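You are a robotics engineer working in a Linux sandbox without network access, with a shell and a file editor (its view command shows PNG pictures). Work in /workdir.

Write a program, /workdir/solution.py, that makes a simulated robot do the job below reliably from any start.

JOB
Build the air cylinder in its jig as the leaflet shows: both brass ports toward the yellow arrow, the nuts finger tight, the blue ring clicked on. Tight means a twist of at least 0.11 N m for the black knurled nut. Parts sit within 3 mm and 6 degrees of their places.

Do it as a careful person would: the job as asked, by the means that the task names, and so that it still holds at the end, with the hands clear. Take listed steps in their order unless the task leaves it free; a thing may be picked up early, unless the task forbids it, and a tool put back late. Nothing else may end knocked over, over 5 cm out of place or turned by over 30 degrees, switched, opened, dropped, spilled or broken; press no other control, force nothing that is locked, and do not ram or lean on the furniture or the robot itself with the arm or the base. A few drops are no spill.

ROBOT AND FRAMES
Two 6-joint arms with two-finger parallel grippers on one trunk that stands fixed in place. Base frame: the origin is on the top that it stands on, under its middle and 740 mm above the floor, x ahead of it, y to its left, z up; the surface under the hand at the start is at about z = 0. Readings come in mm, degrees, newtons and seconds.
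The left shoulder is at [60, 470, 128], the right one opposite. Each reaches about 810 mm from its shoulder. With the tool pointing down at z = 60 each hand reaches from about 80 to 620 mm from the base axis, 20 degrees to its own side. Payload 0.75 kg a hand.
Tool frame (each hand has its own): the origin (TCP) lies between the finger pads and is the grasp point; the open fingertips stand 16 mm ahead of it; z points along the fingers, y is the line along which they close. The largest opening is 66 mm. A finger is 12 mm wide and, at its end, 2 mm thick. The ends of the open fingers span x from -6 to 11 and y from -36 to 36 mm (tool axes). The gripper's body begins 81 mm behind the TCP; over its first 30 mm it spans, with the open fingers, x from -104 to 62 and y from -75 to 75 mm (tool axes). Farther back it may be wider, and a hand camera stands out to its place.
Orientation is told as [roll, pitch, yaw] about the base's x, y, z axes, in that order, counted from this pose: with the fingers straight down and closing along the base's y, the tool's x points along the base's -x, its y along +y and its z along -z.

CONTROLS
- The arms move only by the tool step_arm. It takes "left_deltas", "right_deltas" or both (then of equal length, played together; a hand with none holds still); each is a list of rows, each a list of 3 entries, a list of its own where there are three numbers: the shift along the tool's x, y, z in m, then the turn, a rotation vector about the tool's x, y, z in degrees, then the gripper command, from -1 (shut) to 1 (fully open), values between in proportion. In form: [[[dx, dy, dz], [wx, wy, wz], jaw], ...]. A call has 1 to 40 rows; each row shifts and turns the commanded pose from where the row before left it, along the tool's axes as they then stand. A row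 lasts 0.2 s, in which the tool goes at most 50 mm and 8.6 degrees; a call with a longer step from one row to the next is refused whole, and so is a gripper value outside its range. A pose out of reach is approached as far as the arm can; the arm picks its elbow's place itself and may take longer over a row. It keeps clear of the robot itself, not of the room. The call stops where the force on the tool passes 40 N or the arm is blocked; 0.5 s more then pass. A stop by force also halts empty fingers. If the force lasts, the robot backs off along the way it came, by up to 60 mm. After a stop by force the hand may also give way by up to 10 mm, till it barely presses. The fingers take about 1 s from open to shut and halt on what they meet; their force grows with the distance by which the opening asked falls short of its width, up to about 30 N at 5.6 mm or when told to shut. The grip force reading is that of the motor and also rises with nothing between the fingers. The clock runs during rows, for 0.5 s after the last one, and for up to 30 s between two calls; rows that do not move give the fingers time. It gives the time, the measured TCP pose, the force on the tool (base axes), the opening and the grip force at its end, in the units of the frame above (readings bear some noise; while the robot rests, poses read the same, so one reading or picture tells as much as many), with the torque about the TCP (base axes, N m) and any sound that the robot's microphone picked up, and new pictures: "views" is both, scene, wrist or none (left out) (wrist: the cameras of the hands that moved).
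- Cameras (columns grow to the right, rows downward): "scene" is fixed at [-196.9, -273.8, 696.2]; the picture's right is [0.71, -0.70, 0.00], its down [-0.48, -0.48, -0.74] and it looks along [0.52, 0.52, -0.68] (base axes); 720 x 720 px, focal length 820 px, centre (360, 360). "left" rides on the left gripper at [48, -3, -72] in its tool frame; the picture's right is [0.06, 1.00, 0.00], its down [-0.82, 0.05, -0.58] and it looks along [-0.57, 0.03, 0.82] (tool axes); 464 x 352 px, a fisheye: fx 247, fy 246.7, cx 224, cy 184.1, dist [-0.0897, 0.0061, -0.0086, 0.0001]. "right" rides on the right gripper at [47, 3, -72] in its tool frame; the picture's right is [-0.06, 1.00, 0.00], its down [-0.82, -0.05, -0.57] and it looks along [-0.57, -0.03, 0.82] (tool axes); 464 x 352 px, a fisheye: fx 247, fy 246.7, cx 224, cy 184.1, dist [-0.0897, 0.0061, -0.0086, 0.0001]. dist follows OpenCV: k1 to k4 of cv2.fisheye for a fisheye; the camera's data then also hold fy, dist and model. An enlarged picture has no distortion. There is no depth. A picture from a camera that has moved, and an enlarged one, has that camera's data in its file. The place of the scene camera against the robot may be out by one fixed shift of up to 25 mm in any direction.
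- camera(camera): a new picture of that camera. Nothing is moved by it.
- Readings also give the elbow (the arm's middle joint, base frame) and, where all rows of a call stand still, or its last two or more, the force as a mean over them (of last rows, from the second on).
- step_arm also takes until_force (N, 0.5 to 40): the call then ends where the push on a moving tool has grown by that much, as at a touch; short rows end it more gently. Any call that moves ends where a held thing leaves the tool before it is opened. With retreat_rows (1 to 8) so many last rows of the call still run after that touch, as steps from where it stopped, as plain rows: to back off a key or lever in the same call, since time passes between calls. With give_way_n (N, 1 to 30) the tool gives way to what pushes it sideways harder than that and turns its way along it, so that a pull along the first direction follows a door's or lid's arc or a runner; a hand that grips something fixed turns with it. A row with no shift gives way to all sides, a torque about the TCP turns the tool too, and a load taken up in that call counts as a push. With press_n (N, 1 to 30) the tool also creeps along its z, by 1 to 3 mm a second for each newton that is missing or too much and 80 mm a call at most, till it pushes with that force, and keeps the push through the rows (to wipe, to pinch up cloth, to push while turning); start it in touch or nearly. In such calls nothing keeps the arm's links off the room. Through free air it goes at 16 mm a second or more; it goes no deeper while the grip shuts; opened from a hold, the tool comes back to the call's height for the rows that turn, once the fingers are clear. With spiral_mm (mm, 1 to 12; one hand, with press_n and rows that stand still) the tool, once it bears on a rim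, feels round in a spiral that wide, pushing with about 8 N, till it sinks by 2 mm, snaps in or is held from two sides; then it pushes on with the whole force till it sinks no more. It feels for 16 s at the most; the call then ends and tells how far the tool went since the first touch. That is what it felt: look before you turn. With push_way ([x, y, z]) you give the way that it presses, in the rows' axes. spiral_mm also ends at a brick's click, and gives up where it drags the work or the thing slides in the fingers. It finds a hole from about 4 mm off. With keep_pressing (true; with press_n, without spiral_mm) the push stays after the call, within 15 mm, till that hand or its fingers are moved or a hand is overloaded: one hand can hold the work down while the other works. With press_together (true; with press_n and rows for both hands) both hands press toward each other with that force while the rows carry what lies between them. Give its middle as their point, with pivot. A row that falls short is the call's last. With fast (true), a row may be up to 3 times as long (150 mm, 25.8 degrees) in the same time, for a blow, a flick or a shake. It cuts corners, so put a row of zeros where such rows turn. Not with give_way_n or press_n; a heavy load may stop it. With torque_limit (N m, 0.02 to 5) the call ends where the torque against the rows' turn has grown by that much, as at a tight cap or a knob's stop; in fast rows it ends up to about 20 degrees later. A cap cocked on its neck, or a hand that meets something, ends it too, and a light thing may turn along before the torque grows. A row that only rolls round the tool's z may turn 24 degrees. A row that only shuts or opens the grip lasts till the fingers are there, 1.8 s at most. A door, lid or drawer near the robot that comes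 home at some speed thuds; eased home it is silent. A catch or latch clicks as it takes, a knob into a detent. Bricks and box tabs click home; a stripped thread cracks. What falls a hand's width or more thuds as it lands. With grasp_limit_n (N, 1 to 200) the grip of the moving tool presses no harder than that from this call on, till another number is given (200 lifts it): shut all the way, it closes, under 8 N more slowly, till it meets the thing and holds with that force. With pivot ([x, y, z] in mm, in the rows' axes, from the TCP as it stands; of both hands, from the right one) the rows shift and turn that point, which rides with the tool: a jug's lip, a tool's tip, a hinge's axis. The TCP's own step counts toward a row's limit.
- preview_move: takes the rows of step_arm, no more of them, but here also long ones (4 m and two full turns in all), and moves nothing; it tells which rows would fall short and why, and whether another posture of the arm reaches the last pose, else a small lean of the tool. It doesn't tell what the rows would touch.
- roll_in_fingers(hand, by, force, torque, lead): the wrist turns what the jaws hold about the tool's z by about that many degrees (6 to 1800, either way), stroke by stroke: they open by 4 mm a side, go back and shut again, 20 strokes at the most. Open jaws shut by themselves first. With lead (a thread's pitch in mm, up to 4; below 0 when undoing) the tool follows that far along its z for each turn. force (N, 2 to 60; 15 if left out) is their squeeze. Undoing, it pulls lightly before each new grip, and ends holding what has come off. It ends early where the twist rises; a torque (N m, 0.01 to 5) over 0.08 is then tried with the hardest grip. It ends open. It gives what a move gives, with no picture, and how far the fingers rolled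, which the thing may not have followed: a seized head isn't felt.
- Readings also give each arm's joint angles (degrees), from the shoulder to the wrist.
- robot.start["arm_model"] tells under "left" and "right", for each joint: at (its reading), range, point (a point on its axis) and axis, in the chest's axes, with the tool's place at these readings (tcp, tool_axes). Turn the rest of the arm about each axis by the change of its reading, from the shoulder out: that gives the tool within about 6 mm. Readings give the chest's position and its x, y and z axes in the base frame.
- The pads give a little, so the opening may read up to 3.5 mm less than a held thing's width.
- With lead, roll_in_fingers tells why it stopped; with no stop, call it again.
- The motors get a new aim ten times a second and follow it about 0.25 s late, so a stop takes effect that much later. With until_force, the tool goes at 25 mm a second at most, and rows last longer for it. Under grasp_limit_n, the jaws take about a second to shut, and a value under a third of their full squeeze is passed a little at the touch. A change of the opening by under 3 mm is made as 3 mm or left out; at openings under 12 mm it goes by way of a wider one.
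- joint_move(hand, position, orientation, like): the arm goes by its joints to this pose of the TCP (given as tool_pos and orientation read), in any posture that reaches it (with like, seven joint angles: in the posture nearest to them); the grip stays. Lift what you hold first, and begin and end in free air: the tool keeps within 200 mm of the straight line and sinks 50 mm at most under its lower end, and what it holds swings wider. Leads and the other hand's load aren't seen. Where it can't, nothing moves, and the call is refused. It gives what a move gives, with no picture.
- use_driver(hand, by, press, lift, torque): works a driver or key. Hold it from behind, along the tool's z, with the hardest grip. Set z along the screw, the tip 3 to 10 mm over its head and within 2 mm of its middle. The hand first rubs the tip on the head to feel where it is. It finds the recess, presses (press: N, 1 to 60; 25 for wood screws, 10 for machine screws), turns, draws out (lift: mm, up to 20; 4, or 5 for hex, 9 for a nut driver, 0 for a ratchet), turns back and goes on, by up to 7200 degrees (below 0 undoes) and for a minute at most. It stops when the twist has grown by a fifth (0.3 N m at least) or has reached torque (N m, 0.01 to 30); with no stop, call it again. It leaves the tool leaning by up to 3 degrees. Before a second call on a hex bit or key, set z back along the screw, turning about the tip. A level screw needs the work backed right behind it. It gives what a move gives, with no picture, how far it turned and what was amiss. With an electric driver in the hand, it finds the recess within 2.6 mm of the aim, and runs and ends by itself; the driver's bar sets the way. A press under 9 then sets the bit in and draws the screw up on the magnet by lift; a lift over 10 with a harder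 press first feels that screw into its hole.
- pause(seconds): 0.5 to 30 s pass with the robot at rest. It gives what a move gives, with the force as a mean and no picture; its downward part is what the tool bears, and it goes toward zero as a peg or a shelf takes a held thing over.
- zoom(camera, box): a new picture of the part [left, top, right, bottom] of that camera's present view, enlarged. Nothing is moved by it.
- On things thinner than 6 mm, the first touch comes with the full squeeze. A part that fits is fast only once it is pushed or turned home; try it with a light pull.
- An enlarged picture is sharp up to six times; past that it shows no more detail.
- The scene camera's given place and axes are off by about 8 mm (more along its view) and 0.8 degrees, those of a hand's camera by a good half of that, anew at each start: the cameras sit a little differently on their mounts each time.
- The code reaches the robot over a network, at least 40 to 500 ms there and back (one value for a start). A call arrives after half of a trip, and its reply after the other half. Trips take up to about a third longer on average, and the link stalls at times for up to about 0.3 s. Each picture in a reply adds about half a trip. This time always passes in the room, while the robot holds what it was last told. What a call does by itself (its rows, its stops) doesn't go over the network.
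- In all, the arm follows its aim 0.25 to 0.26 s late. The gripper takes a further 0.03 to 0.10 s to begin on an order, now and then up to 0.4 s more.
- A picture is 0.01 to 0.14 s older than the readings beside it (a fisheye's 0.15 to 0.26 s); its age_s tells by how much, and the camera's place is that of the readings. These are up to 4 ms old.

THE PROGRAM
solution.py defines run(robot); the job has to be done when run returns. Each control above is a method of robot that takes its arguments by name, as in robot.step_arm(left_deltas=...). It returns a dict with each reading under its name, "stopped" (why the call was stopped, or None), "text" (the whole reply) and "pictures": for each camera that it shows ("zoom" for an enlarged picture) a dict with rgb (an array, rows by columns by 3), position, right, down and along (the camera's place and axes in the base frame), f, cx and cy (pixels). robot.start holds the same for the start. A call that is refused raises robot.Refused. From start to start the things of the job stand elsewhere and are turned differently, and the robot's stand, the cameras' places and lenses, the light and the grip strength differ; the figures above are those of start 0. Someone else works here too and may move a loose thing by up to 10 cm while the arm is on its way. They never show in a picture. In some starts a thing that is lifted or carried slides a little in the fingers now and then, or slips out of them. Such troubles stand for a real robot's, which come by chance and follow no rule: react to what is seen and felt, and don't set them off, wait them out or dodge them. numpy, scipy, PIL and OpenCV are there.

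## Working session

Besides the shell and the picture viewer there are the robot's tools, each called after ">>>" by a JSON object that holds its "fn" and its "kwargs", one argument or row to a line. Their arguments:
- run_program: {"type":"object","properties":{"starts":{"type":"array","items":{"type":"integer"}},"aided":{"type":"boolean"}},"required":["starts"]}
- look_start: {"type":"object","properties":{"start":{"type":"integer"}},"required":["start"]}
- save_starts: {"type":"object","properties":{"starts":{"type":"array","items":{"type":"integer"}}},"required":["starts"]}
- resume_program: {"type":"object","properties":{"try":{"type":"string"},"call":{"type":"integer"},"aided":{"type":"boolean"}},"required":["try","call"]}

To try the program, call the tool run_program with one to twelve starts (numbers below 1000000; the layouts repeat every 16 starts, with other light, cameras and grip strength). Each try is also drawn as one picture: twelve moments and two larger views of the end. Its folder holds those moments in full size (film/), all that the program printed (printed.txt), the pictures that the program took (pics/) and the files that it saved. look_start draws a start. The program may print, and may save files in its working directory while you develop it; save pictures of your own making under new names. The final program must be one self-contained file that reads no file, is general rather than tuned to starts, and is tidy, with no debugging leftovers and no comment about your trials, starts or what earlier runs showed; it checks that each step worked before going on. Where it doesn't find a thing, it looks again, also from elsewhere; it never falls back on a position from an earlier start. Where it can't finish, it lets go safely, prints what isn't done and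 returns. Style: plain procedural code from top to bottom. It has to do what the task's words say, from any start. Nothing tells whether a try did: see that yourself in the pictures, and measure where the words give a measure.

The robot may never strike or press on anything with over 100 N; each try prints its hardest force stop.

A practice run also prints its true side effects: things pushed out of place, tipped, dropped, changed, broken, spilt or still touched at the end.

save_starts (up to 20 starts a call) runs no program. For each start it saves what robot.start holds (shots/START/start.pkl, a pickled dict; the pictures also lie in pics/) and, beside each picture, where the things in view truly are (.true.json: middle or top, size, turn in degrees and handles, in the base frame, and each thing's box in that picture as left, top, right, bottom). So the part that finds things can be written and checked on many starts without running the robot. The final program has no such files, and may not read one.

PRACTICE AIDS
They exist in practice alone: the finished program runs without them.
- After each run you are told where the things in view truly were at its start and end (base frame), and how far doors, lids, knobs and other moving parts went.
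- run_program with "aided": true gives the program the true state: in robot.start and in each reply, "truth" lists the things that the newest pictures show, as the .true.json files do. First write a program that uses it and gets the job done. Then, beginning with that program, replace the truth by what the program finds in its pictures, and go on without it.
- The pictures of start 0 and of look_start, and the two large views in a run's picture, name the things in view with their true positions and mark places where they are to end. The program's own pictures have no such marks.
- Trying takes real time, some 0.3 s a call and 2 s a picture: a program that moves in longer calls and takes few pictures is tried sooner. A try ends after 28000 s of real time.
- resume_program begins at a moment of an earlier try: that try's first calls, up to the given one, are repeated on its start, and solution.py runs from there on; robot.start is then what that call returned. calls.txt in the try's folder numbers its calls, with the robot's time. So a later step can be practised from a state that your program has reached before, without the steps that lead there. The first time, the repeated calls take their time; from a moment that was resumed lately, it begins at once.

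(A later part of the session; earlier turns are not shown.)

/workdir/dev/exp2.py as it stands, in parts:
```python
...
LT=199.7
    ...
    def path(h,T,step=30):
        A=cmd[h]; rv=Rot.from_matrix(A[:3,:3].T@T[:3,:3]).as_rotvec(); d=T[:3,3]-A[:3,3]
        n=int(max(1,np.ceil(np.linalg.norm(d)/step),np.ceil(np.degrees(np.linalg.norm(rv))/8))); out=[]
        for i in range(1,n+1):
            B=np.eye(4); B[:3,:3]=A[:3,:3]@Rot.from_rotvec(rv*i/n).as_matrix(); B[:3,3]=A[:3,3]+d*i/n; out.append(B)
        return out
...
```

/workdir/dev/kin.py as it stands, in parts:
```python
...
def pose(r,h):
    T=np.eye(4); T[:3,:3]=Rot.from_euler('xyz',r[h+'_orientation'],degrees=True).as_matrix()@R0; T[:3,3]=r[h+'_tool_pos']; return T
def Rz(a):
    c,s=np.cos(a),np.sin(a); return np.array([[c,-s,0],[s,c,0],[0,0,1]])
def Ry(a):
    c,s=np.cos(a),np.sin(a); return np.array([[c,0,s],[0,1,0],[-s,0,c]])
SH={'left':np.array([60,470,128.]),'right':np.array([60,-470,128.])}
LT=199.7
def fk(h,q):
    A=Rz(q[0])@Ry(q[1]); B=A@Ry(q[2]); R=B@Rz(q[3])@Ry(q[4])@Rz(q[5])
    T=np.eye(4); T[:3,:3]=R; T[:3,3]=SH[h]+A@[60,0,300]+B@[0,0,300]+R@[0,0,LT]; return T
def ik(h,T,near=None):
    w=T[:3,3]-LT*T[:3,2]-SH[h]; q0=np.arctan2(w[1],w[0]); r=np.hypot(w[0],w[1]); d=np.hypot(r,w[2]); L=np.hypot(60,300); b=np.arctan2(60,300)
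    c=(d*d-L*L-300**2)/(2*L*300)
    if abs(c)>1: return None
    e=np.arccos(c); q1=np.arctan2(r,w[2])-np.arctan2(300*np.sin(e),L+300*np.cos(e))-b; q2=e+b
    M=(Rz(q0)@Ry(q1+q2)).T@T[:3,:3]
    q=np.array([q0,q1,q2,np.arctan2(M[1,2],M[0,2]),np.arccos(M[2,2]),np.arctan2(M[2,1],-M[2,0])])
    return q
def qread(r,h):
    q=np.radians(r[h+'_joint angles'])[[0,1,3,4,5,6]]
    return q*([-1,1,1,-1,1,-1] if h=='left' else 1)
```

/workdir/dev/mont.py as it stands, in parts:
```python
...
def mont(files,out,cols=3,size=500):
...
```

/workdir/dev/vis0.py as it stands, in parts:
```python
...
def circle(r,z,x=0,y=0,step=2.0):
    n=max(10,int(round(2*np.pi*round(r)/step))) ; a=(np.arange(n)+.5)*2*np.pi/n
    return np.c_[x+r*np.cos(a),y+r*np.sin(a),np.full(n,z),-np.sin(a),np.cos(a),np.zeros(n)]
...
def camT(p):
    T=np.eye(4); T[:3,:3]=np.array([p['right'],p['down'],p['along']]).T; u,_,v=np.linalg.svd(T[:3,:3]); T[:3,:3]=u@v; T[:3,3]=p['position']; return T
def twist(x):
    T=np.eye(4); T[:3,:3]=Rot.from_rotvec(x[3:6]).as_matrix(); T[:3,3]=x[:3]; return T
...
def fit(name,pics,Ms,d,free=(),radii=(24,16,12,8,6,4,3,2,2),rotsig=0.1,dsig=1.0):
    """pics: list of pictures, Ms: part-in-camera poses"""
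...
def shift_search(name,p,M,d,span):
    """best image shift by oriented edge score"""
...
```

>>> {"fn": "run_program", "kwargs": {
  "starts": [1,3,9],
  "aided": true
}}

```text
start 1: the program ran to its end; ended at 213 s after 153 calls; force stops 0; side effects: none; picture: runs/005_start1/film.png
truly, at the start (base frame, mm): tie-rod end cap middle [251.0, 333.0, 60.0], turned 86.0 degrees; cylinder barrel middle [322.0, 112.0, 32.0], turned 87.0 degrees; piston middle [323.0, -109.0, 62.0], turned -12.0 degrees; front cap middle [84.0, -119.0, 16.0], turned -89.0 degrees; black knurled nut middle [340.0, 61.0, 8.0], turned 117.0 degrees; black knurled nut middle [390.0, 200.0, 8.0], turned 4.0 degrees; black knurled nut middle [271.0, 79.0, 8.0], turned -97.0 degrees; black knurled nut middle [418.0, 123.0, 8.0], turned -177.0 degrees; blue wiper ring middle [231.0, -195.0, 5.0], turned 137.0 degrees; nut block middle [253.0, 230.0, 5.0], turned -90.0 degrees; brass knurled nut middle [318.0, -335.0, 14.0], turned 90.0 degrees; brass knurled nut middle [278.0, -335.0, 14.0], turned 90.0 degrees; leaflet middle [594.0, 49.0, 133.0], turned -88.0 degrees; nut block middle [278.0, -335.0, 5.0], turned -90.0 degrees; brass knurled nut middle [238.0, -335.0, 14.0], turned 90.0 degrees; studded hub middle [257.0, -433.0, 25.0], turned -76.0 degrees
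truly, at the end (base frame, mm): tie-rod end cap middle [251.0, 333.0, 60.0], turned 86.0 degrees; cylinder barrel middle [322.0, 112.0, 32.0], turned 87.0 degrees; piston middle [323.0, -109.0, 62.0], turned -12.0 degrees; front cap middle [84.0, -119.0, 16.0], turned -89.0 degrees; black knurled nut middle [340.0, 61.0, 8.0], turned 117.0 degrees; black knurled nut middle [390.0, 200.0, 8.0], turned 4.0 degrees; black knurled nut middle [271.0, 79.0, 8.0], turned -97.0 degrees; black knurled nut middle [418.0, 123.0, 8.0], turned -177.0 degrees; blue wiper ring middle [231.0, -195.0, 5.0], turned 137.0 degrees; brass knurled nut middle [278.0, -335.0, 14.0], turned 90.0 degrees; brass knurled nut middle [318.0, -335.0, 14.0], turned 90.0 degrees; brass knurled nut middle [238.0, -335.0, 14.0], turned 90.0 degrees; nut block middle [278.0, -335.0, 5.0], turned -90.0 degrees; nut block middle [253.0, 230.0, 5.0], turned -90.0 degrees; studded hub middle [257.0, -433.0, 25.0], turned -76.0 degrees; bushed flex ring middle [368.0, -445.0, 7.0], turned -65.0 degrees

start 3: the program ran to its end; ended at 217 s after 153 calls; force stops 0; side effects: none; picture: runs/005_start3/film.png
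truly, at the start (base frame, mm): tie-rod end cap middle [50.0, -95.0, 60.0], turned -76.0 degrees; cylinder barrel middle [146.0, -66.0, 32.0], turned -156.0 degrees; piston middle [374.0, 186.0, 62.0], turned 143.0 degrees; front cap middle [325.0, 88.0, 16.0], turned 35.0 degrees; black knurled nut middle [248.0, -60.0, 8.0], turned -88.0 degrees; black knurled nut middle [108.0, 15.0, 8.0], turned -84.0 degrees; black knurled nut middle [368.0, 274.0, 8.0], turned -26.0 degrees; black knurled nut middle [174.0, 145.0, 8.0], turned -128.0 degrees; blue wiper ring middle [226.0, 190.0, 5.0], turned 2.0 degrees; leaflet middle [536.0, -51.0, 133.0], turned -91.0 degrees; brass knurled nut middle [268.0, -285.0, 14.0], turned 90.0 degrees; brass knurled nut middle [228.0, -285.0, 14.0], turned 90.0 degrees; nut block middle [203.0, 280.0, 5.0], turned -90.0 degrees; nut block middle [228.0, -285.0, 5.0], turned -90.0 degrees; brass knurled nut middle [188.0, -285.0, 14.0], turned 90.0 degrees; studded hub middle [207.0, -383.0, 25.0], turned -76.0 degrees
truly, at the end (base frame, mm): tie-rod end cap middle [50.0, -95.0, 60.0], turned -76.0 degrees; cylinder barrel middle [146.0, -66.0, 32.0], turned -156.0 degrees; piston middle [374.0, 186.0, 62.0], turned 143.0 degrees; front cap middle [325.0, 88.0, 16.0], turned 35.0 degrees; black knurled nut middle [248.0, -60.0, 8.0], turned -88.0 degrees; black knurled nut middle [108.0, 15.0, 8.0], turned -84.0 degrees; black knurled nut middle [368.0, 274.0, 8.0], turned -26.0 degrees; black knurled nut middle [174.0, 145.0, 8.0], turned -128.0 degrees; blue wiper ring middle [226.0, 190.0, 5.0], turned 2.0 degrees; bushed flex ring middle [318.0, -395.0, 7.0], turned -65.0 degrees; studded hub middle [207.0, -383.0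, 25.0], turned -76.0 degrees; brass knurled nut middle [268.0, -285.0, 14.0], turned 90.0 degrees; brass knurled nut middle [228.0, -285.0, 14.0], turned 90.0 degrees; nut block middle [228.0, -285.0, 5.0], turned -90.0 degrees; brass knurled nut middle [188.0, -285.0, 14.0], turned 90.0 degrees; leaflet middle [537.0, -525.0, 133.0], turned -90.0 degrees
park stopped in row 12 (right hand): the arm was blocked; the commanded pose is now the measured one
park stopped in row 10 (right hand): the arm was blocked; the commanded pose is now the measured one
-17 is not a number from 0 to 352 [np.float64(64.12113260608362), 0, np.float64(333.75739749208327), np.float64(-17.7200259620044)]
-10 is not a number from 0 to 352 [np.float64(226.78702350957334), 0, np.float64(403.9770247055917), np.float64(-10.389306079611316)]
-33 is not a number from 0 to 352 [np.float64(162.57212704699867), 0, np.float64(331.57357052925374), np.float64(-33.321816997084824)]

start 9: the program ran to its end; ended at 188 s after 153 calls; force stops 0; side effects: none; picture: runs/005_start9/film.png
truly, at the start (base frame, mm): tie-rod end cap middle [343.0, 59.0, 60.0], turned -5.0 degrees; cylinder barrel middle [415.0, -19.0, 32.0], turned 106.0 degrees; piston middle [347.0, 227.0, 62.0], turned -24.0 degrees; front cap middle [224.0, -91.0, 16.0], turned 104.0 degrees; black knurled nut middle [248.0, 140.0, 8.0], turned 124.0 degrees; black knurled nut middle [349.0, 343.0, 8.0], turned 41.0 degrees; black knurled nut middle [205.0, 206.0, 8.0], turned -65.0 degrees; black knurled nut middle [289.0, 354.0, 8.0], turned 18.0 degrees; blue wiper ring middle [184.0, 9.0, 5.0], turned 31.0 degrees; nut block middle [253.0, 280.0, 5.0], turned -90.0 degrees; leaflet middle [601.0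, -37.0, 133.0], turned -97.0 degrees; brass knurled nut middle [278.0, -285.0, 14.0], turned 90.0 degrees; brass knurled nut middle [318.0, -285.0, 14.0], turned 90.0 degrees; brass knurled nut middle [238.0, -285.0, 14.0], turned 90.0 degrees; nut block middle [278.0, -285.0, 5.0], turned -90.0 degrees; studded hub middle [257.0, -383.0, 25.0], turned -76.0 degrees
truly, at the end (base frame, mm): tie-rod end cap middle [343.0, 59.0, 60.0], turned -5.0 degrees; cylinder barrel middle [415.0, -19.0, 32.0], turned 106.0 degrees; piston middle [347.0, 227.0, 62.0], turned -24.0 degrees; front cap middle [224.0, -91.0, 16.0], turned 104.0 degrees; black knurled nut middle [248.0, 140.0, 8.0], turned 124.0 degrees; black knurled nut middle [349.0, 343.0, 8.0], turned 41.0 degrees; black knurled nut middle [205.0, 206.0, 8.0], turned -65.0 degrees; black knurled nut middle [289.0, 354.0, 8.0], turned 18.0 degrees; blue wiper ring middle [184.0, 9.0, 5.0], turned 31.0 degrees; brass knurled nut middle [318.0, -285.0, 14.0], turned 90.0 degrees; brass knurled nut middle [278.0, -285.0, 14.0], turned 90.0 degrees; brass knurled nut middle [238.0, -285.0, 14.0], turned 90.0 degrees; nut block middle [278.0, -285.0, 5.0], turned -90.0 degrees; studded hub middle [257.0, -383.0, 25.0], turned -76.0 degrees; nut block middle [253.0, 280.0, 5.0], turned -90.0 degrees; bushed flex ring middle [368.0, -395.0, 7.0], turned -65.0 degrees
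```

```bash
cd /workdir; ls -l --time-style=full-iso runs/005*/log.pkl; cat runs/005*/printed.txt
```

```text
-rw-r--r-- 1 agent agent 21115267 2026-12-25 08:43:06.042820902 +0000 runs/005_start1/log.pkl
-rw-r--r-- 1 agent agent 19179262 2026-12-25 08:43:15.354821223 +0000 runs/005_start3/log.pkl
-rw-r--r-- 1 agent agent 21115219 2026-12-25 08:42:51.630820405 +0000 runs/005_start9/log.pkl
park stopped in row 12 (right hand): the arm was blocked; the commanded pose is now the measured one
park stopped in row 10 (right hand): the arm was blocked; the commanded pose is now the measured one
-17 is not a number from 0 to 352 [np.float64(64.12113260608362), 0, np.float64(333.75739749208327), np.float64(-17.7200259620044)]
-10 is not a number from 0 to 352 [np.float64(226.78702350957334), 0, np.float64(403.9770247055917), np.float64(-10.389306079611316)]
-33 is not a number from 0 to 352 [np.float64(162.57212704699867), 0, np.float64(331.57357052925374), np.float64(-33.321816997084824)]
```

```bash
cd /workdir; cat > dev/fric.py <<'EOF'
import sys; sys.path.insert(0,'dev')
from kin import *
import pickle, cv2
from scipy.optimize import least_squares
np.set_printoptions(suppress=True,linewidth=170)
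Ds={s:pickle.load(open(f'runs/005_start{s}/log.pkl','rb')) for s in(1,3,9)}
for m in Ds[3]['mov']:
    if m['read']['stopped']: r=m['read']; print(r['right_tool_pos'],m['cmd']['right'][:3,3],r['right_contact_force'],r['left_tool_pos'],r['right_joint angles'])
data=[(h,qread(m['read'],h),pose(m['read'],h)) for D in Ds.values() for m in D['mov'] for h in('left','right')]
def res(x):
    out=[]
    for h,q,T in data:
        A=Rz(q[0])@Ry(q[1]); B=A@Ry(q[2]); R=B@Rz(q[3])@Ry(q[4])@Rz(q[5])
        out.append(SH[h]+[0,0,x[0]]+A@[x[1],0,x[2]]+B@[0,0,x[3]]+R@[0,0,x[4]]-T[:3,3])
    return np.ravel(out)
o=least_squares(res,[0,60,300,300,199.7]); print(o.x,o.fun.reshape(-1,3).std(0))
print('ori noise',np.std([Rot.from_matrix(fk(h,q)[:3,:3]@T[:3,:3].T).as_rotvec(degrees=True) for h,q,T in data],0))
im=np.full((1200,1500,3),255,np.uint8)
for row,(s,h) in enumerate([(1,'left'),(9,'right')]):
    M=[m for m in Ds[s]['mov'] if m['tag']=='ramp']; 
    qc=np.degrees([ik(h,m['cmd'][h]) for m in M]); qm=np.degrees([qread(m['read'],h) for m in M]); n=len(M)//2
    for j in range(6):
        for post in(0,1):
            a=qc[post*n:post*n+n,j]; b=qm[post*n:post*n+n,j]; o=a[0]
            for v,c in((a,(0,0,255)),(b,(255,0,0))):
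                P=np.c_[np.arange(n)*7.5+10+(row*2+post)*375,100+200*j-(v-o)*38].astype(np.int32); cv2.polylines(im,[P],False,c,1,cv2.LINE_AA)
                for p in P: cv2.circle(im,tuple(p),2,c,-1)
cv2.imwrite('dev/out/a.png',im)
EOF
python3 dev/fric.py
```

```text
[443.4, -135.9, 262.3] [ 300. -300.  230.] [-2.8, -1.9, -2.7] [300.5, 328.3, 229.9] [40.8, 50.2, 0.0, 1.2, 0.9, 127.0, 41.8]
[464.5, -175.8, 294.4] [ 300. -300.  230.] [-0.1, 1.2, -1.7] [331.5, 548.3, 279.9] [36.4, 45.8, 0.0, 2.7, -1.1, 126.1, 35.9]
[  0.1304694   59.54876827 300.03704394 300.05513444 199.87401362] [0.2168048  0.22133179 0.26643438]
ori noise [0.04937939 0.05043598 0.06968049]
```

View /workdir/dev/out/a.png

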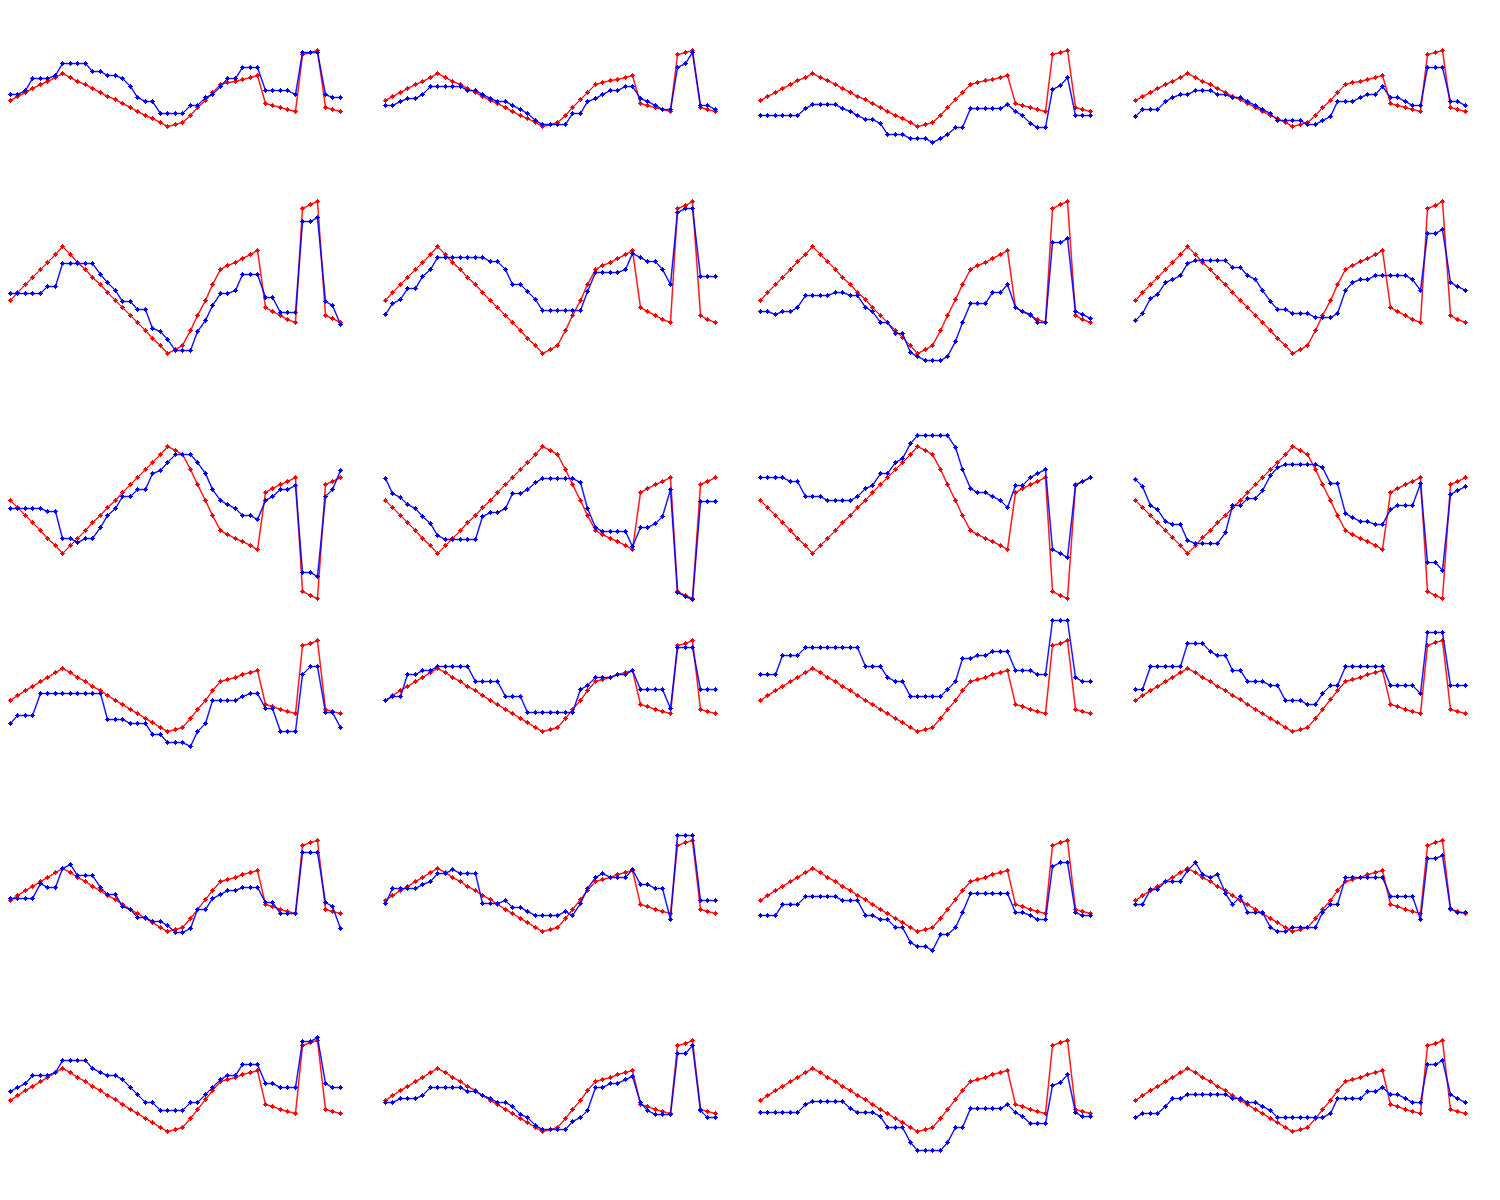

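View /workdir/runs/005_start3/film.png

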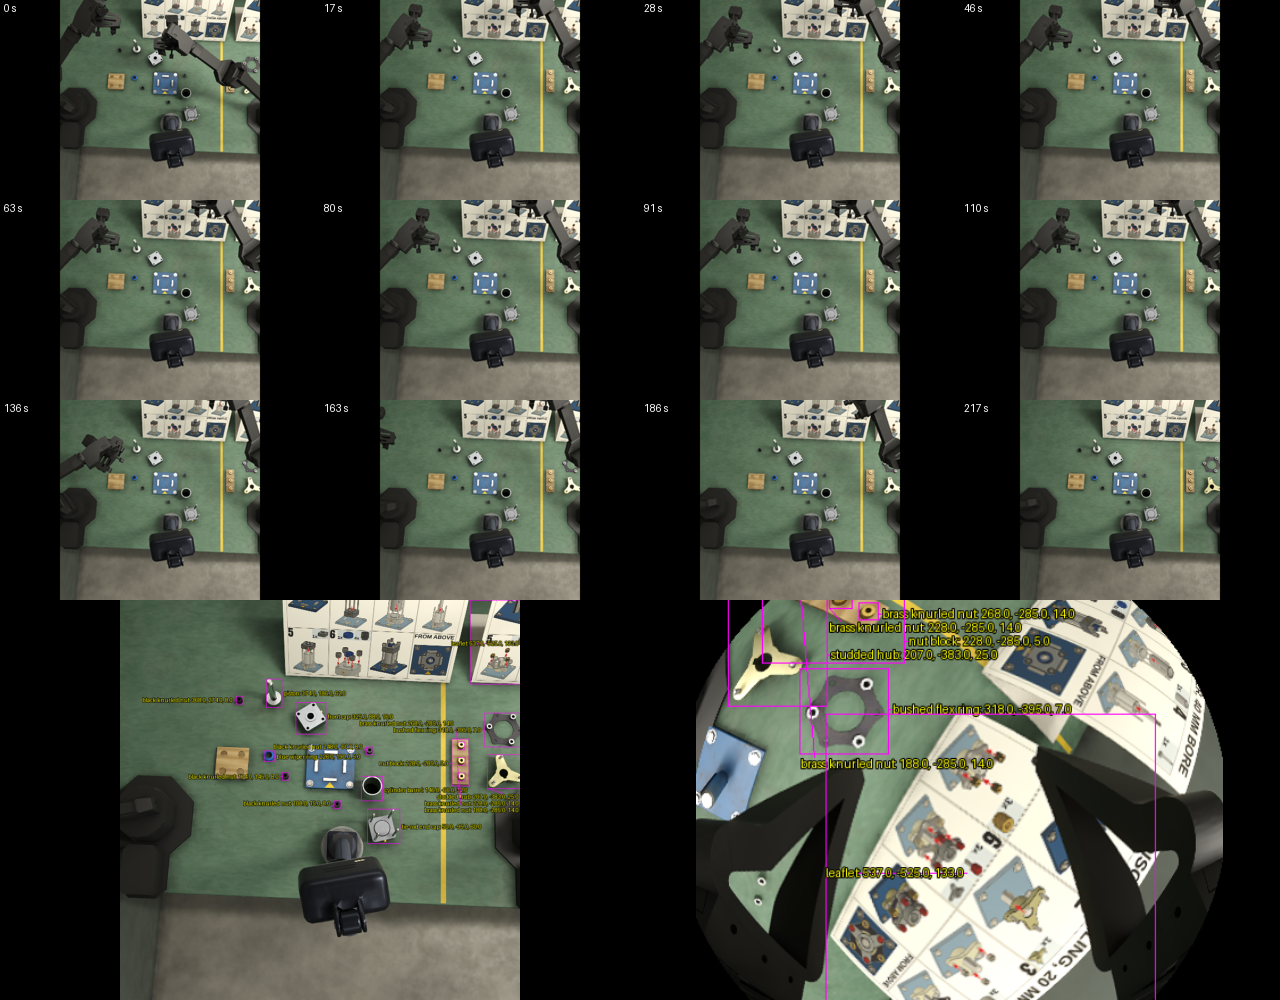

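```bash
cd /workdir; sed -i 's/LT=199.7/LT=199.9/; s/A@\[60,0,300\]/A@[59.55,0,300]/; s/np.hypot(60,300); b=np.arctan2(60,300)/np.hypot(59.55,300); b=np.arctan2(59.55,300)/; s/470,128\./470,128.1/g' dev/kin.py
python3 -c "
import pickle
for i in range(16):
    s=pickle.load(open(f'shots/{i}/start.pkl','rb')); print(i,s['left_joint angles'],s['right_joint angles'])
" | awk 'NR%2==0'
cat > dev/armerr2.py <<'EOF'
import sys; sys.path.insert(0,'dev')
from vis0 import *; from mont import mont; from kin import *
import pickle
np.set_printoptions(suppress=True,linewidth=150)
d=dict(h=60,hx=56.05,t=9.2,bi=29.7,bo=38.95,bl=16.25,bt=17.3,bc=2,bz=15.2,wr=8.85,wz=11,w=49.37,wx=45.37,a0=-40.05,a1=-54.4,aw=12.3)
items=[]
for s in(1,9):
    D=pickle.load(open(f'runs/005_start{s}/log.pkl','rb')); W=twist([*D['jig'],0,0,0])
    for l in D['log']:
        if l['tag']!='jig': continue
        p=l['pic']; best=None
        M=shift_search('jig',p,np.linalg.inv(camT(p))@W,d,130)
        M,_,st=fit('jig',[p],[M],d,radii=(16,12,12,8,8,6,6,4,4,3,3,2,2),rotsig=0.1)
        if st[0][0]>0.55: items.append((s,l,W,M[0]))
        else: print('bad',s,l['hand'],st)
Ms,d,st=fit('jig',[i[1]['pic'] for i in items],[i[3] for i in items],d,[k for k in d if k!='h'],radii=(2,2,2,1.5,1.5,1.5))
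print({k:round(float(v),2) for k,v in d.items()})
res=[]
for (s,l,W,_),M,t in zip(items,Ms,st):
    h=l['hand']; C=W@np.linalg.inv(M); Cr=camT(l['pic']); T=pose(l['read'],h); Tt=C@np.linalg.inv(Cr)@T
    print(s,h,t,l['pic']['f'],'dp',(Tt[:3,3]-T[:3,3]).round(1),'dR',Rot.from_matrix(C[:3,:3]@Cr[:3,:3].T).as_rotvec(degrees=True).round(2),np.degrees(qread(l['read'],h)).round(0))
    res.append((s,h,l['read'],Cr,M,W))
pickle.dump(res,open('dev/out/armerr2.pkl','wb'))
D=pickle.load(open(f'runs/005_start9/log.pkl','rb'))
mont([np.uint8(255*(l['pic']['rgb'][:,:,::-1]/255)**.6) for l in D['log'] if l['tag']=='finger'],'dev/out/a.png',3,464)
EOF
python3 dev/armerr2.py
```

```text
1 [51.4, 13.4, 0.0, 75.7, 0.0, 92.1, 51.0] [52.7, 19.4, 0.0, 67.1, 0.0, 94.8, 52.2]
3 [37.1, -3.7, 0.0, 72.6, 0.0, 112.2, 37.0] [64.8, 52.5, 0.0, 11.3, 0.0, 118.5, 64.3]
5 [29.7, -5.6, 0.0, 86.5, 0.0, 100.2, 29.5] [62.7, 29.5, 0.0, 51.1, 0.1, 100.8, 62.1]
7 [48.8, -3.6, 0.0, 76.6, 0.0, 108.2, 48.7] [63.6, 35.9, 0.0, 40.1, 0.1, 105.4, 63.1]
9 [11.0, -12.0, 0.0, 96.5, 0.0, 96.8, 10.9] [64.1, 40.2, 0.0, 32.3, 0.1, 108.9, 63.5]
11 [2.6, -8.8, 0.0, 85.1, 0.1, 104.8, 2.6] [63.1, 32.6, 0.0, 45.8, 0.1, 103.0, 62.7]
13 [26.7, -24.5, 0.0, 97.6, 0.0, 107.9, 26.6] [0.2, -3.7, 0.0, 99.3, -0.1, 85.5, -0.3]
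15 [-4.2, -15.8, 0.0, 92.9, 0.1, 104.1, -4.2] [0.2, -3.7, 0.0, 99.3, -0.1, 85.5, -0.3]
{'h': 60.0, 'hx': 56.0, 't': 9.33, 'bi': 29.75, 'bo': 38.99, 'bl': 16.28, 'bt': 17.03, 'bc': 1.97, 'bz': 14.75, 'wr': 8.84, 'wz': 10.81, 'w': 49.5, 'wx': 45.44, 'a0': -40.18, 'a1': -54.67, 'aw': 12.51}
1 left (0.96, 383) 426.5 dp [-3.2  7.4  4.1] dR [-1.53  1.32 -1.98] [-68.  34.  55.   0.  91. -68.]
1 left (0.93, 382) 469.7 dp [1.4 5.6 3.8] dR [-1.73  1.29 -1.89] [-68.  34.  55.   0.  91.  21.]
1 left (0.91, 381) 416.5 dp [1.  0.1 4.1] dR [-1.39  1.68 -1.91] [-68.  34.  54.   0.  91. 102.]
1 left (0.93, 382) 466.5 dp [1.7 5.5 4. ] dR [-1.73  1.33 -1.87] [-68.  34.  54.   0.  92.  22.]
1 left (0.95, 366) 366.1 dp [-5.6  3.2  4.1] dR [-1.27  1.32 -1.92] [ -68.   34.   54.    0.   91. -138.]
1 left (0.95, 386) 448.8 dp [-3.1  8.1  4.6] dR [-1.8   0.15 -1.54] [-65.  20.  73.  -8.  70. -63.]
1 left (0.96, 387) 553.7 dp [0.7 7.3 4.3] dR [-2.18  1.79 -2.24] [-66.  49.  24.  -4. 125. -11.]
1 left (0.94, 377) 302.5 dp [0.8 8.6 3.6] dR [-1.16  0.68 -1.47] [-69.  15.  84.   5.  61. -14.]
1 left (0.92, 369) 746.9 dp [-2.8  8.5  3.5] dR [-1.35  1.56 -1.42] [-72. -13. 116.   1.  74. -26.]
1 left (0.83, 353) 1250.0 dp [2.5 6.9 6. ] dR [-2.09  0.58 -1.58] [-36. -16. 114.  -1.  80.  60.]
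1 left (0.92, 364) 836.4 dp [5.1 4.8 4. ] dR [-2.16  0.96 -1.7 ] [-40.  15.  81.  -1.  83.  76.]
1 right (0.93, 402) 384.4 dp [-7.3 10.3  6.5] dR [ 1.72 -0.62  1.78] [64. 17. 82. -0. 81. 64.]
1 right (0.97, 378) 619.7 dp [-8.8  8.7  7.3] dR [ 1.66 -0.91  1.74] [ 64.  18.  81.  -0.  81. -25.]
1 right (0.93, 382) 408.7 dp [-5.6  7.1  7.7] dR [ 1.91 -0.36  1.79] [  64.   18.   81.   -0.   81. -105.]
1 right (0.96, 378) 624.0 dp [-9.1  8.7  7.3] dR [ 1.65 -0.92  1.75] [ 64.  18.  81.  -0.  81. -26.]
1 right (0.96, 368) 288.7 dp [-4.3 10.6  7.7] dR [1.46 0.04 1.8 ] [ 64.  18.  81.  -0.  81. 134.]
1 right (0.93, 402) 575.7 dp [-6.6  7.9  9.8] dR [ 1.52 -1.38  1.35] [60.  6. 92. 10. 65. 57.]
1 right (0.93, 381) 602.8 dp [-8.2 11.1  5.6] dR [ 1.87 -0.27  1.9 ] [ 62.  26.  64.   1. 109.   3.]
1 right (0.97, 372) 438.7 dp [-9.3  7.8  8.2] dR [ 1.08 -1.28  1.47] [ 64.   2. 100.  -2.  59.   4.]
1 right (0.93, 374) 734.5 dp [-8.9 10.6  7.4] dR [ 1.15 -0.02  1.73] [ 70. -12. 114.  -1.  77.  20.]
1 right (0.86, 370) 1202.7 dp [-4.9  7.9  7.4] dR [ 1.57 -1.02  1.79] [ 35. -12. 109.   0.  84. -64.]
1 right (0.82, 375) 794.7 dp [-3.6  6.8  7.8] dR [ 1.65 -0.82  1.87] [ 41.  19.  73.   0.  88. -78.]
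9 left (0.98, 366) 401.5 dp [0.4 7.3 1.2] dR [-2.31  1.71 -1.65] [-66.  24.  73.   1.  84. -66.]
9 left (0.98, 382) 461.9 dp [-3.   2.3  1.3] dR [-1.8   1.84 -1.56] [-66.  24.  73.   1.  84.  24.]
9 left (0.96, 366) 406.4 dp [-7.3  3.2  1.8] dR [-1.01  1.48 -1.6 ] [-66.  24.  73.   1.  84. 104.]
9 left (0.96, 382) 455.0 dp [-2.9  2.   1.3] dR [-1.73  1.79 -1.61] [-66.  24.  73.   1.  84.  24.]
9 left (0.99, 366) 351.2 dp [-3.8  8.8  1.6] dR [-1.64  1.19 -1.64] [ -66.   24.   73.    1.   84. -136.]
9 left (0.93, 366) 439.4 dp [1.  7.1 2.8] dR [-2.36  0.65 -1.4 ] [-62.  12.  86.  -9.  66. -60.]
9 left (0.98, 387) 554.5 dp [-1.6  4.3  0.4] dR [-2.45  2.42 -1.63] [-64.  33.  53.  -1. 114.  -4.]
9 left (0.97, 377) 312.0 dp [-0.3  3.8  2.5] dR [-1.44  1.07 -1.43] [-66.   7.  94.   3.  61.  -7.]
9 left (0.96, 378) 707.2 dp [-2.1  4.3  0.8] dR [-1.68  2.19 -1.83] [-70. -12. 114.   1.  78. -20.]
9 left (0.83, 361) 1124.6 dp [-3.1  1.6  2.2] dR [-2.05  1.34 -1.47] [-36. -12. 109.   1.  83.  64.]
9 left (0.8, 374) 728.5 dp [-1.7  1.7  1.4] dR [-1.91  1.61 -1.78] [-42.  19.  74.   1.  88.  78.]
9 right (0.96, 399) 397.3 dp [-3.6  9.7  0.6] dR [ 1.05 -3.99  3.63] [67. 27. 67.  0. 86. 67.]
9 right (0.92, 378) 631.4 dp [-1.9  9.8  1.4] dR [ 0.83 -3.58  3.6 ] [ 67.  27.  66.   0.  87. -23.]
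9 right (0.91, 382) 412.6 dp [ 0.2 10.9  1.7] dR [ 0.38 -3.01  3.64] [  67.   27.   66.   -0.   86. -103.]
9 right (0.94, 378) 627.0 dp [-1.9  9.8  1.2] dR [ 0.78 -3.49  3.61] [ 67.  27.  66.  -0.  87. -24.]
9 right (0.96, 368) 288.7 dp [-1.6 12.6  1.8] dR [ 0.2  -3.37  3.66] [ 67.  27.  66.  -0.  87. 136.]
9 right (0.86, 402) 583.7 dp [-3.7  9.1  1.1] dR [ 0.65 -4.77  3.05] [64. 14. 82.  9. 67. 61.]
9 right (0.87, 381) 613.0 dp [-3.3  9.3 -0.6] dR [ 1.34 -2.91  2.88] [ 64.  38.  43.   2. 119.   6.]
9 right (0.97, 372) 449.9 dp [-3.6  9.9  2.6] dR [ 0.36 -4.24  3.83] [66. 10. 89. -3. 62.  7.]
9 right (0.93, 365) 786.0 dp [-0.2  8.8  2.2] dR [ 0.86 -3.11  4.08] [ 70. -12. 114.  -0.  77.  20.]
9 right (0.86, 366) 1305.3 dp [3.4 4.7 2. ] dR [-0.88 -2.87  3.77] [ 35. -13. 109.   1.  83. -65.]
9 right (0.85, 364) 874.0 dp [3.6 6.5 3.5] dR [-0.8  -2.9   3.67] [ 41.  18.  74.   0.  88. -78.]
```

View /workdir/dev/out/a.png

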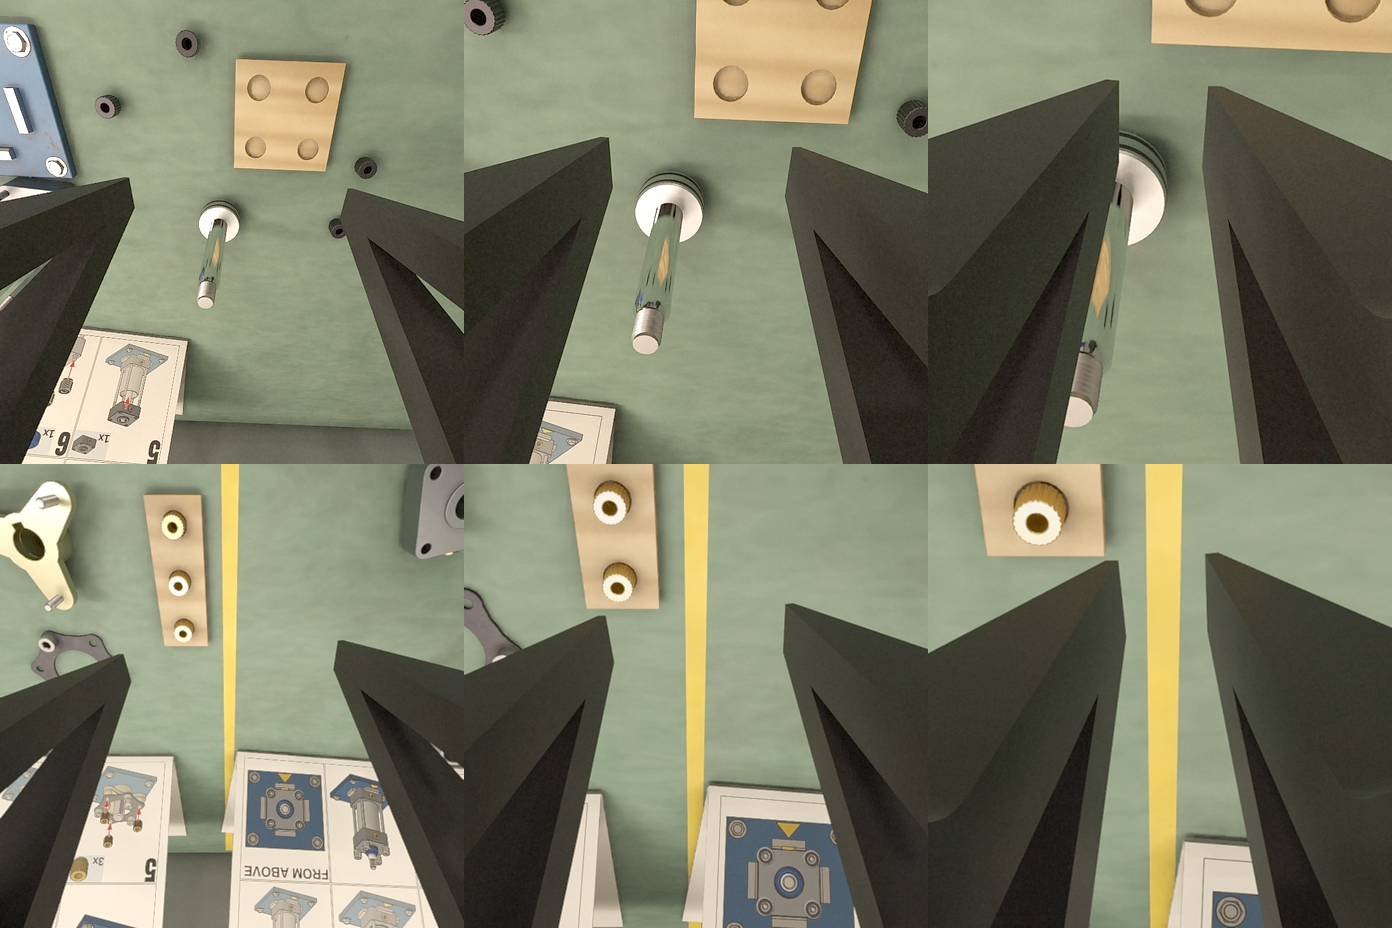

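```bash
cd /workdir; cat > dev/armfit.py <<'EOF'
import sys; sys.path.insert(0,'dev')
from vis0 import *; from kin import *
import pickle
from scipy.optimize import least_squares
np.set_printoptions(suppress=True,linewidth=190)
res=pickle.load(open('dev/out/armerr2.pkl','rb'))
def mount(h):
    out=[]
    for s,hh,r,Cr,M,W in res:
        if hh==h: out.append(np.linalg.inv(pose(r,h))@Cr)
    T=np.eye(4); T[:3,:3]=Rot.from_matrix([o[:3,:3] for o in out]).mean().as_matrix(); T[:3,3]=[47.5,-3 if h=='left' else 3,-72]; return T
D=np.pi/180
blocks=dict(q=(6,3*D),base=(3,10),baser=(3,2*D),cam=(3,4),camr=(3,.5*D),grav=(3,2*D),length=(4,3),tool=(3,2*D),world=(3,3*D))
def model(h,q,P,T0):
    g=lambda k:P.get(k,np.zeros(blocks[k][0]))
    p=q[1]+q[2]; z=fk(h,q)[:3,2]; r=z@[np.cos(q[0]),np.sin(q[0]),0]
    G=np.array([0,np.sin(q[1]+.2)*.6+np.sin(p)*.4+.1*r,np.sin(p)+.25*r,0,r,0])
    dq=g('q')+np.array([0,*g('grav')[:2],0,g('grav')[2],0])*G; q=q+dq; L=g('length')
    A=Rz(q[0])@Ry(q[1]); B=A@Ry(q[2]); R=B@Rz(q[3])@Ry(q[4])@Rz(q[5])
    T=np.eye(4); T[:3,:3]=R; T[:3,3]=A@[59.55+L[0],0,300+L[1]]+B@[0,0,300+L[2]]+R@[0,0,LT+L[3]]
    T=twist(np.r_[SH[h]+g('base'),g('baser')])@T@twist(np.r_[0,0,0,g('tool')])
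    T[:3,:3]=Rot.from_rotvec(g('world')).as_matrix()@T[:3,:3]
    return T@twist(np.r_[g('cam'),0,0,0])@T0@twist(np.r_[0,0,0,g('camr')])
for use in (['base','world','cam','camr'],['q','base','cam','camr'],['q','base','baser','cam','camr'],['q','base','cam','camr','grav'],['q','base','world','cam','camr'],['q','base','world','cam','camr','grav'],list(blocks)):
  print(use)
  for s in(1,9):
    for h in('left','right'):
        data=[(ik(h,pose(r,h))*.5+.5*qread(r,h),M,W) for ss,hh,r,Cr,M,W in res if (ss,hh)==(s,h)]; T0=mount(h)
        sig=np.concatenate([[blocks[k][1]]*blocks[k][0] for k in use])
        def un(x):
            P={};i=0
            for k in use: P[k]=(x*sig)[i:i+blocks[k][0]]; i+=blocks[k][0]
            return P
        def f(x):
            P=un(x); out=[]
            for q,M,W in data:
                E=np.linalg.inv(W)@model(h,q,P,T0)@M; out+=[E[:3,3]/.4,Rot.from_matrix(E[:3,:3]).as_rotvec(degrees=True)/.15]
            return np.r_[np.ravel(out),x]
        o=least_squares(f,np.zeros(len(sig))); r=o.fun[:-len(sig)].reshape(-1,6)*[.4,.4,.4,.15,.15,.15]
        P=un(o.x)
        print('  ',s,h,'rms',np.sqrt((r**2).mean(0)).round(2),round(o.cost*2),*[f"{k}{(v/(D if blocks[k][1]<1 else 1)).round(1)}" for k,v in P.items()] if len(use) in(4,6) else '')
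EOF
python3 dev/armfit.py
```

```text
['base', 'world', 'cam', 'camr']
   1 left rms [1.56 0.71 1.27 0.28 0.3  0.29] 466 base[-2.1  4.8  2.4] world[-1.8  1.5  0.9] cam[ 2.6  4.9 -1. ] camr[-0.2 -1.2  2.2]
   1 right rms [1.72 0.55 1.07 0.19 0.28 0.14] 391 base[-5.4  8.1  1.4] world[ 1.7 -0.5 -0.6] cam[ 0.6  0.7 -5.9] camr[ 0.2  0.9 -2. ]
   9 left rms [1.55 0.71 0.96 0.29 0.21 0.16] 368 base[-2.2  6.4  1.9] world[-1.7  1.6  1.1] cam[-3.4  3.6  1.2] camr[ 0.  -1.7  2. ]
   9 right rms [1.23 3.28 1.84 0.62 0.47 0.24] 1424 base[-2.4 11.4 -1.2] world[ 0.2 -3.8  1.7] cam[ 1.7 -3.1 -2.5] camr[ 0.1  1.6 -1.2]
['q', 'base', 'cam', 'camr']
   1 left rms [0.3  0.82 0.69 0.1  0.2  0.1 ] 120 q[ 0.6  0.1  1.2 -1.9 -2.   2.5] base[-2.3  8.1 11.7] cam[2.7 3.6 2.1] camr[-0.2 -0.1 -0. ]
   1 right rms [0.44 0.27 0.63 0.21 0.29 0.05] 113 q[-0.2 -0.2  0.7  0.6 -2.1 -1.9] base[-6.4  4.1  4.8] cam[ 1.1  2.4 -4.4] camr[-0.1 -0.3 -0.3]
   9 left rms [0.37 0.44 0.41 0.12 0.22 0.13] 79 q[ 0.8 -0.1  0.2 -2.1 -0.8  2.6] base[-2.4  8.5  2.7] cam[-3.1  2.4  1.6] camr[-0.  -0.4 -0.3]
   9 right rms [0.33 0.33 0.57 0.22 0.23 0.05] 95 q[ 0.7 -0.   0.7 -2.7 -2.6 -2.6] base[-7.4  6.8  3.8] cam[ 2.6 -0.3  0.3] camr[-0.4  0.1 -0. ]
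['q', 'base', 'baser', 'cam', 'camr']
   1 left rms [0.33 0.84 0.66 0.1  0.18 0.1 ] 118
   1 right rms [0.43 0.23 0.34 0.15 0.26 0.04] 74
   9 left rms [0.4  0.47 0.38 0.13 0.2  0.12] 77
   9 right rms [0.3  0.36 0.45 0.17 0.23 0.05] 76
['q', 'base', 'cam', 'camr', 'grav']
   1 left rms [0.3  0.61 0.52 0.12 0.16 0.12] 85
   1 right rms [0.33 0.36 0.52 0.21 0.26 0.05] 97
   9 left rms [0.26 0.3  0.33 0.12 0.21 0.13] 62
   9 right rms [0.25 0.36 0.52 0.22 0.22 0.05] 86
['q', 'base', 'world', 'cam', 'camr']
   1 left rms [0.32 0.69 0.73 0.12 0.2  0.11] 114
   1 right rms [0.4  0.23 0.58 0.17 0.28 0.04] 95
   9 left rms [0.41 0.37 0.44 0.13 0.21 0.12] 77
   9 right rms [0.36 0.35 0.59 0.2  0.22 0.04] 90
['q', 'base', 'world', 'cam', 'camr', 'grav']
   1 left rms [0.23 0.58 0.45 0.14 0.16 0.11] 75 q[ 0.6  1.8  1.3 -1.8 -2.1  2.4] base[-3.9 10.1 14. ] world[-0.4 -0.  -0.1] cam[2.6 3.5 0. ] camr[-0.3 -0.   0. ] grav[-1.1 -0.7 -0. ]
   1 right rms [0.3  0.18 0.34 0.14 0.21 0.04] 55 q[-0.3  1.8  1.1  1.  -1.1 -2. ] base[-8.3  1.5  3. ] world[ 0.3 -0.8  0.1] cam[ 1.   1.9 -6.7] camr[-0.1 -0.2 -0.2] grav[-1.4 -1.9  0.3]
   9 left rms [0.26 0.29 0.24 0.15 0.18 0.12] 53 q[ 0.8  1.5  0.3 -2.  -0.9  2.4] base[-4.  10.3  5.8] world[-0.4 -0.1 -0.2] cam[-3.2  2.3  0.4] camr[-0.  -0.4 -0.2] grav[-1.1 -0.5 -0.1]
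   9 right rms [0.24 0.3  0.52 0.18 0.18 0.04] 67 q[ 0.6  1.5  0.4 -2.6 -2.4 -2.6] base[-9.   5.   6.7] world[ 0.4 -0.4  0.1] cam[ 2.3 -0.5 -0.6] camr[-0.4  0.1  0. ] grav[-1.  -0.3  0.1]
['q', 'base', 'baser', 'cam', 'camr', 'grav', 'length', 'tool', 'world']
   1 left rms [0.17 0.28 0.35 0.08 0.15 0.04] 38
   1 right rms [0.25 0.19 0.28 0.13 0.21 0.04] 48
   9 left rms [0.19 0.15 0.16 0.13 0.18 0.12] 41
   9 right rms [0.2  0.32 0.36 0.15 0.19 0.05] 53
```

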